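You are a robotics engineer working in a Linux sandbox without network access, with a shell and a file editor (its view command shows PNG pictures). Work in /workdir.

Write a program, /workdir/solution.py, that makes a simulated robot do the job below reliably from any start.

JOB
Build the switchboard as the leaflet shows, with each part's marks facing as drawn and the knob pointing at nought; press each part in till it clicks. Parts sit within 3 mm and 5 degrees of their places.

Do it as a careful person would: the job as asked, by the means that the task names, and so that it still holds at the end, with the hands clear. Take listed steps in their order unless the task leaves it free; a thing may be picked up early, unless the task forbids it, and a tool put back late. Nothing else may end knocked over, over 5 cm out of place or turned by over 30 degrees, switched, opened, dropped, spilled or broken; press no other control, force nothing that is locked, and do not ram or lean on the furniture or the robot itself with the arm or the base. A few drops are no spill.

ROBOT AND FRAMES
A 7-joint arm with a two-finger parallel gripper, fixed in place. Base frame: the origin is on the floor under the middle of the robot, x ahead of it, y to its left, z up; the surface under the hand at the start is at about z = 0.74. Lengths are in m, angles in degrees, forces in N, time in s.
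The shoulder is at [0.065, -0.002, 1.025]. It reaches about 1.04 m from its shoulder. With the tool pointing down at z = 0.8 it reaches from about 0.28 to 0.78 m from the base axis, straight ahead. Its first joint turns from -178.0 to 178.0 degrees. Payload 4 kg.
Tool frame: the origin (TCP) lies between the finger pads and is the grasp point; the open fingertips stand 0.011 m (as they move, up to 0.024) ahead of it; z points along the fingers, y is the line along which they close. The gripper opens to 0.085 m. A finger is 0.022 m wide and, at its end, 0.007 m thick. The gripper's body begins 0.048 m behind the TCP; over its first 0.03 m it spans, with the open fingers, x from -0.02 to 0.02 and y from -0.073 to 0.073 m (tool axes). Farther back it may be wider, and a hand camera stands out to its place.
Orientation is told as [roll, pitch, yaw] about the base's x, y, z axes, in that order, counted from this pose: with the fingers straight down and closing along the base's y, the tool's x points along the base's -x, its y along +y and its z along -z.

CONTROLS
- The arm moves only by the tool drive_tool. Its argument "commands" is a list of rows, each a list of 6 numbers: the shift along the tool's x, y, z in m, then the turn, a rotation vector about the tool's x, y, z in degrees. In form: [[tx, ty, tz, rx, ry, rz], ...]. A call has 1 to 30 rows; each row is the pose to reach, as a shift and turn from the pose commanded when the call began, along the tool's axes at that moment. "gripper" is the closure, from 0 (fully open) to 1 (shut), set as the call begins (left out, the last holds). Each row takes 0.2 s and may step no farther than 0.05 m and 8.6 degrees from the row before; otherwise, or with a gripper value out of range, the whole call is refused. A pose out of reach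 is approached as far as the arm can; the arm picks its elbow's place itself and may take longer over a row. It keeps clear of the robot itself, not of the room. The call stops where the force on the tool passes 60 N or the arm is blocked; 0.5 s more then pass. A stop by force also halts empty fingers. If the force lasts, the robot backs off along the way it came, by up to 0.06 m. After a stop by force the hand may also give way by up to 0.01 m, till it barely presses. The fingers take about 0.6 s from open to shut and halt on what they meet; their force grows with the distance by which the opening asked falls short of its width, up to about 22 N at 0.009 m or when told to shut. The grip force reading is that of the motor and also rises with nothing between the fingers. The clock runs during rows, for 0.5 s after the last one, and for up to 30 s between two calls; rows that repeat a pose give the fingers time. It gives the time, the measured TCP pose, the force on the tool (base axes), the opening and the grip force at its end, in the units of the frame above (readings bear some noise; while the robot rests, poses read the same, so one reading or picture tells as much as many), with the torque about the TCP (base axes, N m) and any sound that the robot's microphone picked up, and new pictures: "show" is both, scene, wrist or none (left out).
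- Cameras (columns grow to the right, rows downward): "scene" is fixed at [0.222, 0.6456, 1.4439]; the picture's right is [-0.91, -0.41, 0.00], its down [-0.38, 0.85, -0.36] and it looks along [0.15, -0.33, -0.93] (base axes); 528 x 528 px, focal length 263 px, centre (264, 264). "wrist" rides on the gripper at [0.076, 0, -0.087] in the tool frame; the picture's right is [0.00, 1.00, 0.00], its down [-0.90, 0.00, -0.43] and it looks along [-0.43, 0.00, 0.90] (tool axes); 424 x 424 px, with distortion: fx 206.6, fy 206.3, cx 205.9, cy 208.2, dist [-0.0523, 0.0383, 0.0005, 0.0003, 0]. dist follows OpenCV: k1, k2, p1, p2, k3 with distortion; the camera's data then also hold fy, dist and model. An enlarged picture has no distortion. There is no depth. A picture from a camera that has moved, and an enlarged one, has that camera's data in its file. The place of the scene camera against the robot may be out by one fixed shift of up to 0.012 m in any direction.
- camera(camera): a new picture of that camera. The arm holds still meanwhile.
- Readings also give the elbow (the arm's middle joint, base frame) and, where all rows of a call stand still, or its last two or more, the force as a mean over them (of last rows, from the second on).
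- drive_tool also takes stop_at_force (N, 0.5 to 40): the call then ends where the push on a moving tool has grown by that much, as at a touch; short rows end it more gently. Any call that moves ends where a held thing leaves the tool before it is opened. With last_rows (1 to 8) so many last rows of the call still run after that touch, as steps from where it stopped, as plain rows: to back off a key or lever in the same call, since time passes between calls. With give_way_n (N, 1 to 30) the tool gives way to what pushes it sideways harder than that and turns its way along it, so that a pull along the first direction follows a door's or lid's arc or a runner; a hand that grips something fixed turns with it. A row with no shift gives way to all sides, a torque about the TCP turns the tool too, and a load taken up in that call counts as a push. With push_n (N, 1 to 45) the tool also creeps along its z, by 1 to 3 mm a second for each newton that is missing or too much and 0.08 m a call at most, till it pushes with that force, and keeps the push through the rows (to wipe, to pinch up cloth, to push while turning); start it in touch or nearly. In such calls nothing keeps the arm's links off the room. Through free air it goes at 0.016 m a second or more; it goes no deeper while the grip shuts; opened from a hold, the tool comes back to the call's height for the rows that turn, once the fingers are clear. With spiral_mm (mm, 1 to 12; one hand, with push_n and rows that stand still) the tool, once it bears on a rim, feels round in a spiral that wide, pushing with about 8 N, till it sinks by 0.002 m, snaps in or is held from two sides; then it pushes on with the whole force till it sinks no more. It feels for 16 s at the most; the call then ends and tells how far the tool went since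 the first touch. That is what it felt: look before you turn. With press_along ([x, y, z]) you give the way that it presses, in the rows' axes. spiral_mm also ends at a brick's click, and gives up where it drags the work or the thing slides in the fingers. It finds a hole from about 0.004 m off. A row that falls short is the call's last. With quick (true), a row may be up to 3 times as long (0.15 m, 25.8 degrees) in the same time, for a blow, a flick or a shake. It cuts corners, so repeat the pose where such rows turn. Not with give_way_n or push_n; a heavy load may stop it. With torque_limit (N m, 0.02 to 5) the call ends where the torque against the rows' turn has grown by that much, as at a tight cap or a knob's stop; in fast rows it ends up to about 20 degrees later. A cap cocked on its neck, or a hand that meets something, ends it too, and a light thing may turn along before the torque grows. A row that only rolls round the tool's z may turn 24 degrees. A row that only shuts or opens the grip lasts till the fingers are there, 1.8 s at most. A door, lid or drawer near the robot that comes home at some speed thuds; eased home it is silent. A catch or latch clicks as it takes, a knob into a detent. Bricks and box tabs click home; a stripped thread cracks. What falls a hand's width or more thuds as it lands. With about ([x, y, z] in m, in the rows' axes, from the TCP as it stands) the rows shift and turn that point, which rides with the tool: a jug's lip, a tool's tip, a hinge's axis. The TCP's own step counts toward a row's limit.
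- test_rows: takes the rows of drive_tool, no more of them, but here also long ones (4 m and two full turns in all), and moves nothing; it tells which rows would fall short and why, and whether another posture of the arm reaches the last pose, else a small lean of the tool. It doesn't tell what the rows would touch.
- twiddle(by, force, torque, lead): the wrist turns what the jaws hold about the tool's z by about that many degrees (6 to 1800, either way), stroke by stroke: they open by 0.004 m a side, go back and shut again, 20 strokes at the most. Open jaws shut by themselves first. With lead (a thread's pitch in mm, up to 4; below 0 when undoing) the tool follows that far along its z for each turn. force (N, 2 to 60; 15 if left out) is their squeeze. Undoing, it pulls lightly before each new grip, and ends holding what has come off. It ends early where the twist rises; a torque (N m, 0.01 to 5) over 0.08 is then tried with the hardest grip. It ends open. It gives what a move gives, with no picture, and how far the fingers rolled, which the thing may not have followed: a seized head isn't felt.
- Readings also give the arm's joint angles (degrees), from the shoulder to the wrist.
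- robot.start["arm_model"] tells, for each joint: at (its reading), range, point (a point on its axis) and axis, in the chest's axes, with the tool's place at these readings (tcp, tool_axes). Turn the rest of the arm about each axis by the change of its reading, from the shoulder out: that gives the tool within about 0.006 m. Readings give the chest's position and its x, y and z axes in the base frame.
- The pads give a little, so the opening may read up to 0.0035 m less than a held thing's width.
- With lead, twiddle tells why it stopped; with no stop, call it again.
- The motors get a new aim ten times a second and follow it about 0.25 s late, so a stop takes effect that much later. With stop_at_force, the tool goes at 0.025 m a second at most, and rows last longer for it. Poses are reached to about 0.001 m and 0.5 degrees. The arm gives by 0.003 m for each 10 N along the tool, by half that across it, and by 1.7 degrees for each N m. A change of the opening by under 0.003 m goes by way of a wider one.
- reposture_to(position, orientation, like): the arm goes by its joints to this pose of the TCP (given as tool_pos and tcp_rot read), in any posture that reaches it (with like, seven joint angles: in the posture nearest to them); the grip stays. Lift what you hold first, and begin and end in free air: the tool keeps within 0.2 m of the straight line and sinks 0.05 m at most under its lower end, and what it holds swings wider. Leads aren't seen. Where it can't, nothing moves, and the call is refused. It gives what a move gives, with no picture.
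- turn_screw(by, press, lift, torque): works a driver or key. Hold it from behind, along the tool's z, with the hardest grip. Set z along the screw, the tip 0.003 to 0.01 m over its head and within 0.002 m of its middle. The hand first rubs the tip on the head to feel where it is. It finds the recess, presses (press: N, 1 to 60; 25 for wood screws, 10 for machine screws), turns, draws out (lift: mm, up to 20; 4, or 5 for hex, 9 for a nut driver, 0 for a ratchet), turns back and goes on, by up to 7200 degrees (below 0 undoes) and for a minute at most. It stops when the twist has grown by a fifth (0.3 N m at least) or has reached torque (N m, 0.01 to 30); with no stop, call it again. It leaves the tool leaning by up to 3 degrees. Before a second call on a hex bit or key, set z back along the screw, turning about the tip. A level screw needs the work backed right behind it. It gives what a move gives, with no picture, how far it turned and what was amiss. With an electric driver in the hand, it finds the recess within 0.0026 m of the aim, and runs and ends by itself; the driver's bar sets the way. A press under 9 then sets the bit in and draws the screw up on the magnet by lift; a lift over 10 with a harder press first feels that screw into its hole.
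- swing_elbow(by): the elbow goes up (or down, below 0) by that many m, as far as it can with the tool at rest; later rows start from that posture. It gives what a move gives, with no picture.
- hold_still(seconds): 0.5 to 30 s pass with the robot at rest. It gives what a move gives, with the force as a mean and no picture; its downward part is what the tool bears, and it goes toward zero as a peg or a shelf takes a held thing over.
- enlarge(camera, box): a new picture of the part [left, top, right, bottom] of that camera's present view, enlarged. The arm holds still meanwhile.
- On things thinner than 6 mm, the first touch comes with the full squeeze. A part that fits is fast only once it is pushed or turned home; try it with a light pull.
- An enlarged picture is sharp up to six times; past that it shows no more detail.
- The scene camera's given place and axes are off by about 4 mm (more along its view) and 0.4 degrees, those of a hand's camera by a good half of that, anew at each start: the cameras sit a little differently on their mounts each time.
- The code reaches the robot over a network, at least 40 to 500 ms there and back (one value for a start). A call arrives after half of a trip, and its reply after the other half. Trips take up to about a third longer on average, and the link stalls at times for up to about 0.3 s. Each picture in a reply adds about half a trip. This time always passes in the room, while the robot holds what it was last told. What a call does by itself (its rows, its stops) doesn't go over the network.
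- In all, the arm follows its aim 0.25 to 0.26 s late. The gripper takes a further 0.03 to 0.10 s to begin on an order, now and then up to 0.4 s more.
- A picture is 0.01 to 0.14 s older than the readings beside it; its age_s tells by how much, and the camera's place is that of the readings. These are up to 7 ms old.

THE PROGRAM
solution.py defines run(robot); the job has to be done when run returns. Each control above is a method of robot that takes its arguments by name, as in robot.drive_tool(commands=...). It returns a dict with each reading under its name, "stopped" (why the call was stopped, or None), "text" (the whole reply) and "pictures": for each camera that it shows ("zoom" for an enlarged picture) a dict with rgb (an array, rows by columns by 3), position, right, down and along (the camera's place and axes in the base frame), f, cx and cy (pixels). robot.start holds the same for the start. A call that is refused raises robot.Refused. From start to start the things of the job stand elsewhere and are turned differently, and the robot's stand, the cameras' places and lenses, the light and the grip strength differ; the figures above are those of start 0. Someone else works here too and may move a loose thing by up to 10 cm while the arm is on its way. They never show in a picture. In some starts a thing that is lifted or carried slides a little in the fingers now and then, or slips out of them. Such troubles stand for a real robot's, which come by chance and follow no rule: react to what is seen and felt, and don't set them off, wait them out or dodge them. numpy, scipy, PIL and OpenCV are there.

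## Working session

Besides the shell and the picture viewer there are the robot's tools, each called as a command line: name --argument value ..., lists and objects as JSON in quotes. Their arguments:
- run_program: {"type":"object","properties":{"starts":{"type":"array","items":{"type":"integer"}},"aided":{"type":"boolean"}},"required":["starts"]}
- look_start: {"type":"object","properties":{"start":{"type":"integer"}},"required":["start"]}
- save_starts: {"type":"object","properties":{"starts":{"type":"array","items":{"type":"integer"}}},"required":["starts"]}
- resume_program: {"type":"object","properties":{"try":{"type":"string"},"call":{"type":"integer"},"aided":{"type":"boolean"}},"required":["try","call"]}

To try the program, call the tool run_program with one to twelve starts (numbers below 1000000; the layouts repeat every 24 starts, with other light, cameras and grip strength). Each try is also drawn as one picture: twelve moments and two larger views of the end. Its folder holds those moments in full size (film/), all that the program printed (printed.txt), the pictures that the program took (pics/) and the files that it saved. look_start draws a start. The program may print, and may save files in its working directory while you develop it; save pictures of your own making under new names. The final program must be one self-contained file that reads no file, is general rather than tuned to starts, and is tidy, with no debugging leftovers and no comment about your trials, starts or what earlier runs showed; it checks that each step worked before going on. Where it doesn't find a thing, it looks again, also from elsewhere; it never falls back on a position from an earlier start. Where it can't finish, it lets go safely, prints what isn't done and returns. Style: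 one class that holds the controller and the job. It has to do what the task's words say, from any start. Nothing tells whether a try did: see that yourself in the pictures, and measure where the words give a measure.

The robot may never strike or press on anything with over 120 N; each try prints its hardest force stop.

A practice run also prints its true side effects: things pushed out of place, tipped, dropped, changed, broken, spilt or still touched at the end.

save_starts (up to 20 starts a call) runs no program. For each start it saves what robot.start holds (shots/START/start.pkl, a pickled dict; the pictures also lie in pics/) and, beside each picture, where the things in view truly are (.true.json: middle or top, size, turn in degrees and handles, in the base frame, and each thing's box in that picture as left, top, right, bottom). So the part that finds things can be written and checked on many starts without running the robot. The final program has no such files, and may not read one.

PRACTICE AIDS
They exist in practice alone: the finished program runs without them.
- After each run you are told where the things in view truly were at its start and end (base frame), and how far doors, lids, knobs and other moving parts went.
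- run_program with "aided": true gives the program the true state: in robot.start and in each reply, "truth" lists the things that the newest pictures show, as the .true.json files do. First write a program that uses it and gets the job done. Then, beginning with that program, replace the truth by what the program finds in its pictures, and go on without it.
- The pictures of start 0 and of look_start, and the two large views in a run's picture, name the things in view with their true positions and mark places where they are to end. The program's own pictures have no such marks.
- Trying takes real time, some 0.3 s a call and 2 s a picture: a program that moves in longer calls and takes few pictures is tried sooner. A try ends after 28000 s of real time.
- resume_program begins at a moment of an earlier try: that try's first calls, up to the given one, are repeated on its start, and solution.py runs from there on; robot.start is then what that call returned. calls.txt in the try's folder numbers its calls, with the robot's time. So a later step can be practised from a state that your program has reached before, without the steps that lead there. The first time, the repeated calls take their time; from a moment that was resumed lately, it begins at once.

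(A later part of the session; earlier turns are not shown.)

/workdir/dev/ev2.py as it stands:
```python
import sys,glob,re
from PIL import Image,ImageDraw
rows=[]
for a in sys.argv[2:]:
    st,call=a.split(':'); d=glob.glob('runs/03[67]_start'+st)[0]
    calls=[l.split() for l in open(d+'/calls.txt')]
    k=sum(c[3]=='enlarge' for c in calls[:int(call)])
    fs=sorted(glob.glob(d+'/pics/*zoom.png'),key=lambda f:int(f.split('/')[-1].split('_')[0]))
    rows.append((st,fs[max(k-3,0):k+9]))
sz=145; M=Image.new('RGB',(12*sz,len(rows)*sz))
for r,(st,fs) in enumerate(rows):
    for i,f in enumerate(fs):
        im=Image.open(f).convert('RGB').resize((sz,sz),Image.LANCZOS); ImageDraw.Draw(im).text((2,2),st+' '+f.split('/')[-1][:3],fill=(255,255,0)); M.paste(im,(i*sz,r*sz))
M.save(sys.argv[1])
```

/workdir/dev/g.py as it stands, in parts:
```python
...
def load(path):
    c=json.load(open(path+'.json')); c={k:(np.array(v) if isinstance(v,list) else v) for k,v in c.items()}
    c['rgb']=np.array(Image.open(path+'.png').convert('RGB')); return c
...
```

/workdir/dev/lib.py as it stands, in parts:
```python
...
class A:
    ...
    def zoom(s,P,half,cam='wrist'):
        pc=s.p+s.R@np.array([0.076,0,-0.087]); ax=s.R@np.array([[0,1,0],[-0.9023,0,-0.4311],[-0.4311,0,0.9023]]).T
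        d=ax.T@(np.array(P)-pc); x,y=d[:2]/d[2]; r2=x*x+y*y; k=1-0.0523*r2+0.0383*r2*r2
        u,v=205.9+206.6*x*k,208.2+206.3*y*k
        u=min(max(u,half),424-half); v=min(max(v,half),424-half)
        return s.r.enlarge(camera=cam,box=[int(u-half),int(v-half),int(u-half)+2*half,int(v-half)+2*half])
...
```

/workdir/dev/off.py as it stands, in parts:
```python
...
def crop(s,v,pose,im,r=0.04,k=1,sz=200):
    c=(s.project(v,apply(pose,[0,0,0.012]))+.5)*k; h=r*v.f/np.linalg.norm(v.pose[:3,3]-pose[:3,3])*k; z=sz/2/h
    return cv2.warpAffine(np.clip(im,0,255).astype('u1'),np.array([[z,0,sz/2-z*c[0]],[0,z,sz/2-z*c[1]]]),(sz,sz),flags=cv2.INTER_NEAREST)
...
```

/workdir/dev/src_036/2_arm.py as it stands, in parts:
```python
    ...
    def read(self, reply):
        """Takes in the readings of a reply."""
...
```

View /workdir/dev/a.png

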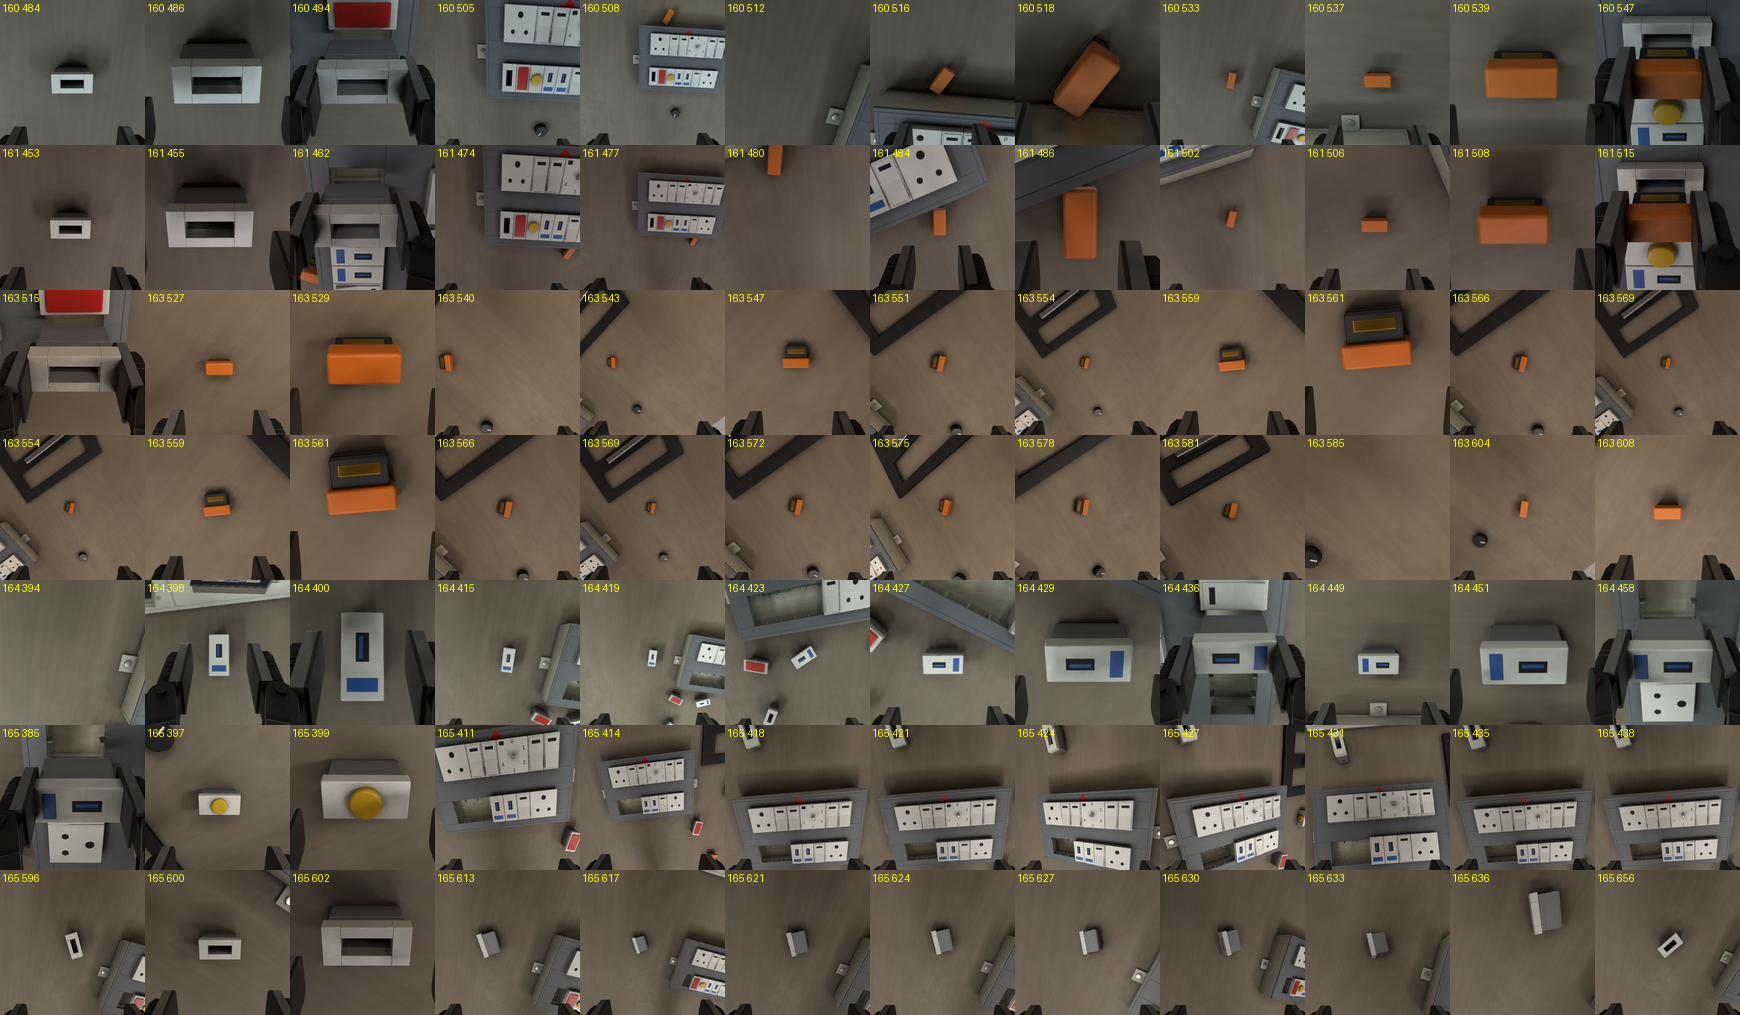

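View /workdir/dev/b.png

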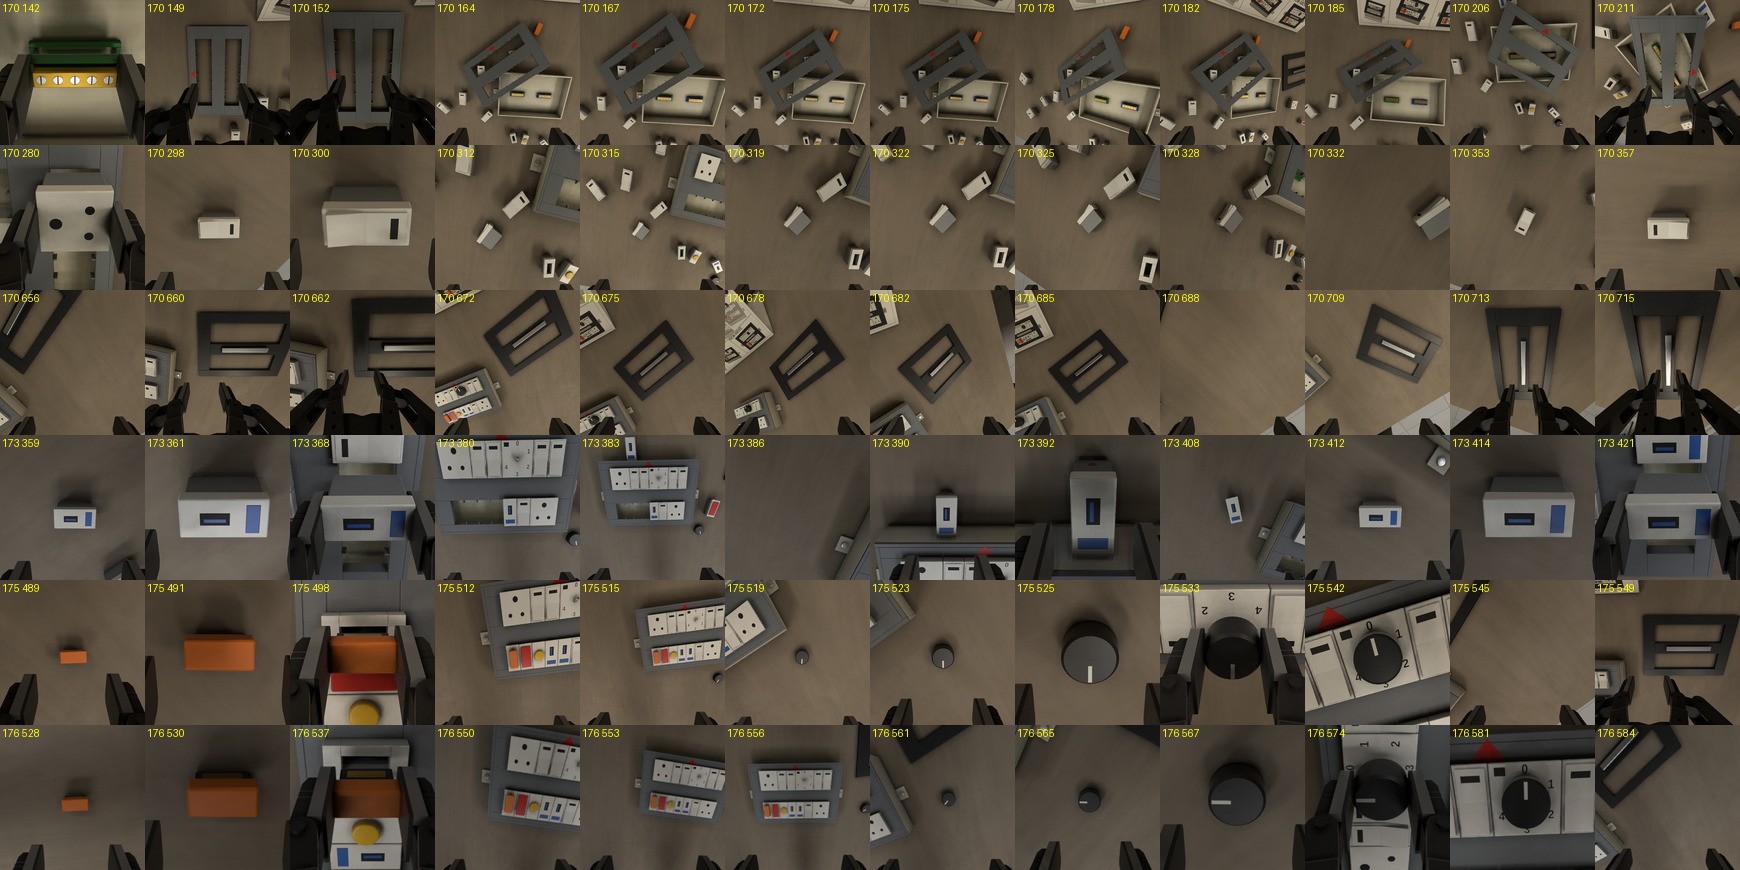

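```bash
cd /workdir
python3 - <<'EOF'
import glob,re
def seq(d): return ''.join({'drive_tool':'d','reposture_to':'r','enlarge':'E','hold_still':'h'}.get(l.split()[3],'?') for l in open(d+'/calls.txt'))
for d in sorted(glob.glob('runs/03[567]_*')):
    s=seq(d); out=[]
    for m in re.finditer('h',s):
        c=s[max(m.start()-9,0):m.start()]+'H'+s[m.end():m.end()+4]
        if not re.search(r'rd(hd)*H',c): out.append((m.start()+1,c))
    lost=open(d+'/log.txt').read().count('held thing left') if d[5:8]=='035' else ''
    if out or lost: print(d[5:],lost,out)
EOF
cat > dev/t34.py <<'EOF'
import glob,json,numpy as np,cv2
from PIL import Image,ImageDraw
B={158:(.645,0,-90),159:(.645,-.05,-90),160:(.645,-.05,-90),161:(.645,-.05,-90),162:(.597,.385,-45),163:(.645,-.1,-90),164:(.597,.385,-45),165:(.645,-.05,-90),166:(.527,.456,-45),167:(.645,-.1,-90),168:(.562,.421,-45),169:(.645,-.05,-90),170:(.645,-.05,-90),171:(.645,-.15,-90),172:(.645,-.15,-90),173:(.645,0,-90),174:(.645,-.1,-90),175:(.645,-.15,-90),176:(.645,0,-90),177:(.645,-.1,-90),178:(.645,-.1,-90),179:(.695,-.1,-90),180:(.645,-.2,-90),181:(.645,0,-90)}
M=Image.new('RGB',(6*280,8*100))
for i,(st,(x,y,a)) in enumerate(B.items()):
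    d=glob.glob('runs/03[67]_start%d'%st)[0]; a=np.radians(a); X=np.array([np.cos(a),np.sin(a),0]); Y=np.array([-np.sin(a),np.cos(a),0])
    for k,cx in enumerate((-.05,.05)):
        best=(-1,None,None)
        u,v=np.meshgrid(np.linspace(-.035,.035,140)+cx,np.linspace(.025,-.025,100))
        P=np.array([x,y,.76])+u[...,None]*X+v[...,None]*Y
        fs=sorted(glob.glob(d+'/pics/*zoom.png'),key=lambda f:int(f.split('/')[-1].split('_')[0]))
        for f in fs[19:55]:
            c=json.load(open(f[:-4]+'.json')); L=(P-c['position'])@np.transpose([c['right'],c['down'],c['along']])
            if L[...,2].min()<0.05: continue
            im=cv2.remap(np.array(Image.open(f).convert('RGB')),(c['cx']+c['f']*L[...,0]/L[...,2]).astype('f4'),(c['cy']+c['f']*L[...,1]/L[...,2]).astype('f4'),cv2.INTER_LINEAR)
            h=cv2.cvtColor(im[41:59,28:112],cv2.COLOR_RGB2HSV); sc=np.mean((h[...,0]>15)&(h[...,0]<33)&(h[...,1]>120)&(h[...,2]>50))
            if sc>best[0]: best=(sc,im,f)
        im=Image.fromarray(np.clip(best[1]*1.4,0,255).astype('u1')); ImageDraw.Draw(im).text((2,2),'%d %s'%(st,best[2].split('/')[-1][:3]),fill=(255,0,0)); M.paste(im,((i%6)*280+140*k,(i//6)*100))
M.crop((0,0,1680,400)).save('dev/a.png')
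EOF
python3 dev/t34.py
```

```text
035_start147 6 [(211, 'rdErEdrddHdddr'), (479, 'dErEdrdddHdddr'), (557, 'drdddrdddHdddr')]
035_start151 2 [(166, 'dErEdrdddHdddr')]
036_start160  [(163, 'dErEdrdddHdddr'), (321, 'dErEdrdddHdddr'), (535, 'rdErEdrddHdddr')]
036_start163  [(483, 'dErEdrdddHdddr')]
036_start164  [(320, 'rdErEdrddHdddr')]
036_start165  [(361, 'dErEdrdddHdddr'), (556, 'dErEdrdddHdddr')]
036_start166  [(403, 'dErEdrdddHdddr')]
037_start170  [(130, 'dErEdrdddHdddr'), (266, 'dErEdrdddHdddr'), (594, 'rdErEdrddHdddr'), (613, 'rdErEdrddHdddr')]
037_start171  [(237, 'ErEdrddddHdddr')]
037_start175  [(107, 'dErEdrdddHdddr'), (141, 'dErEdrdddHdddr')]
037_start176  [(233, 'dErEdrdddHdddr')]
```

View /workdir/dev/a.png

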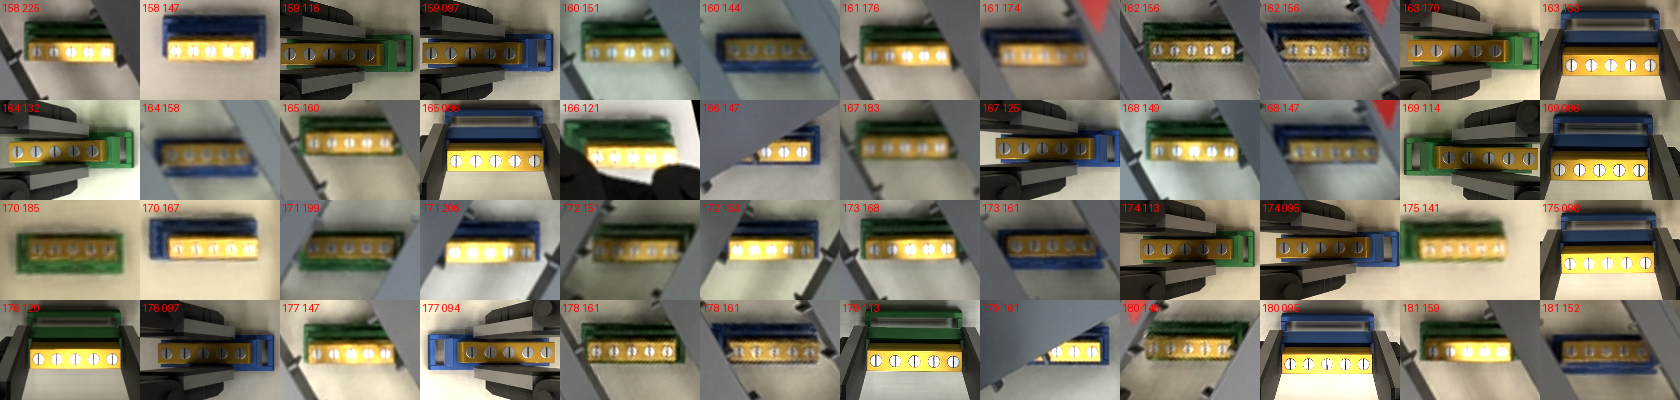

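```bash
cd /workdir; sed -e 's/k-3,0):k+9/k-1,0):k+3/' -e 's/sz=145; M=Image.new(.RGB.,(12\*sz,len(rows)\*sz))/sz=200; M=Image.new("RGB",(8*sz,(len(rows)+1)\/\/2*sz))/' -e 's/M.paste(im,(i\*sz,r\*sz))/M.paste(im,((i+4*(r%2))*sz,r\/\/2*sz))/' dev/ev2.py > dev/ev3.py; python3 dev/ev3.py dev/a.png 160:163 160:321 160:535 164:320 166:403 170:594 171:237 175:107 175:141 176:233; cmp solution.py dev/sol_036.py && cmp solution.py runs/037_start181/solution.py && echo "final file is the tested one"; grep -n -E 'print\(|open\(|^class |^def run|^import|^from' solution.py
```

```text
final file is the tested one
6:from contextlib import suppress
7:from functools import lru_cache
8:from itertools import islice, product
9:from types import SimpleNamespace
11:import cv2
12:import numpy as np
13:from scipy.ndimage import map_coordinates
14:from scipy.optimize import least_squares
15:from scipy.spatial.transform import Rotation
400:class Switchboard:
1628:            print("The switchboard is built.")
1630:            print(f"Stopped: {error}. Not fitted:", ", ".join(name for name, _, _ in STEPS[len(self.fitted):]))
1635:def run(robot):
```

View /workdir/dev/a.png

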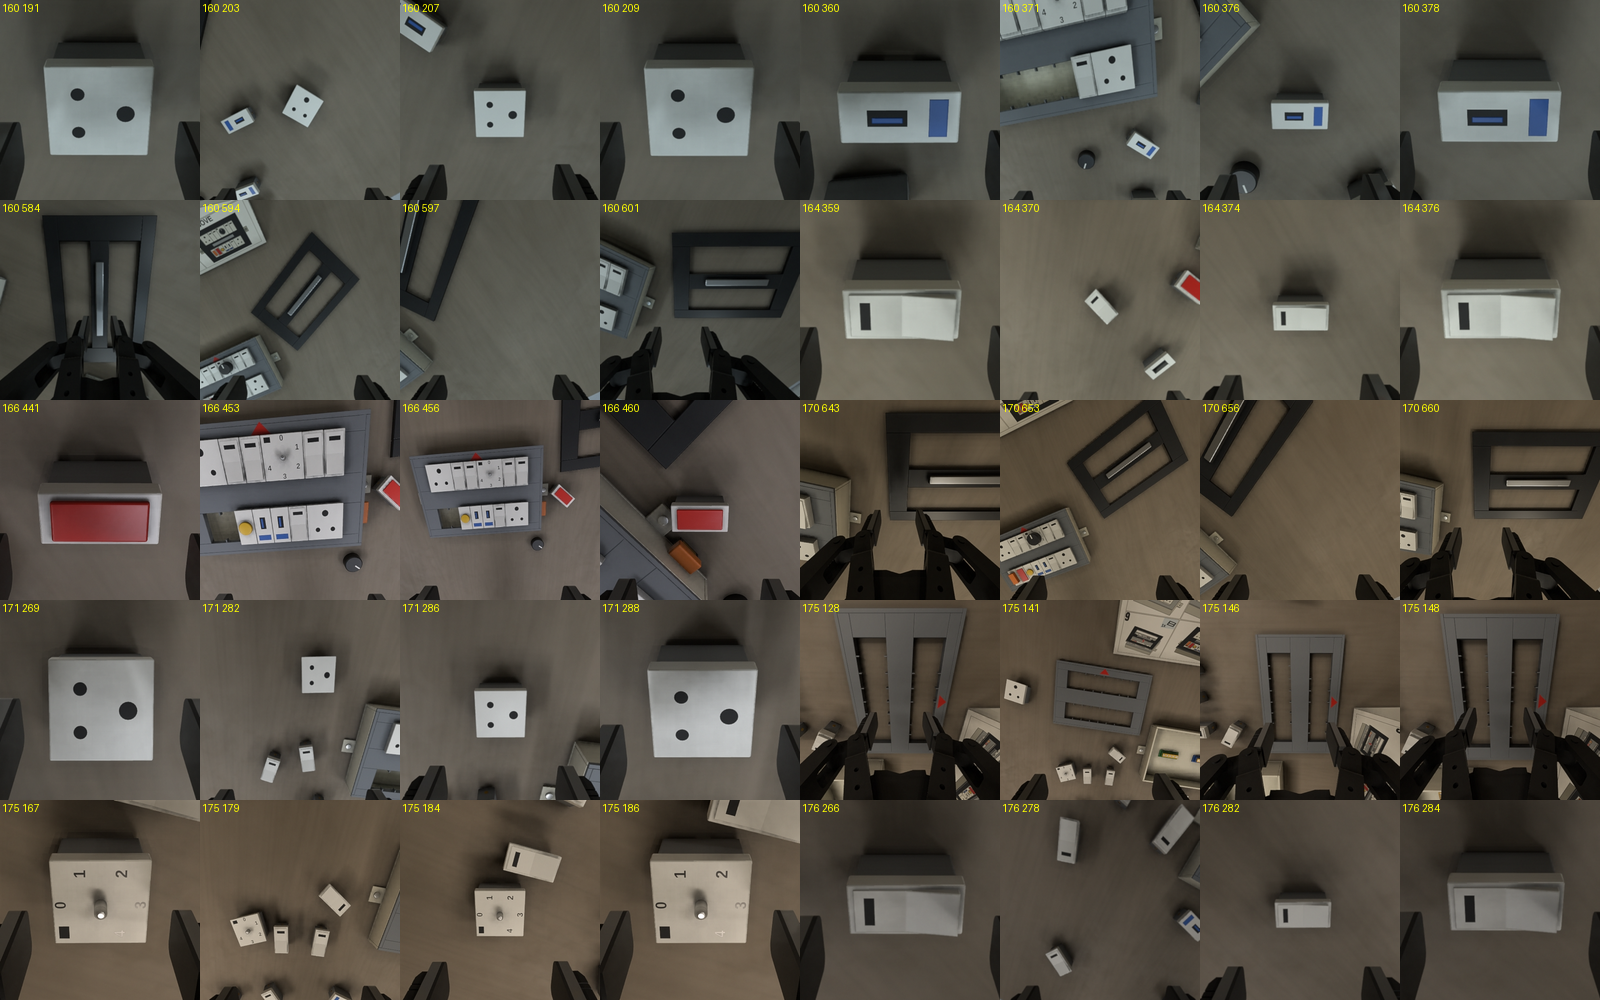

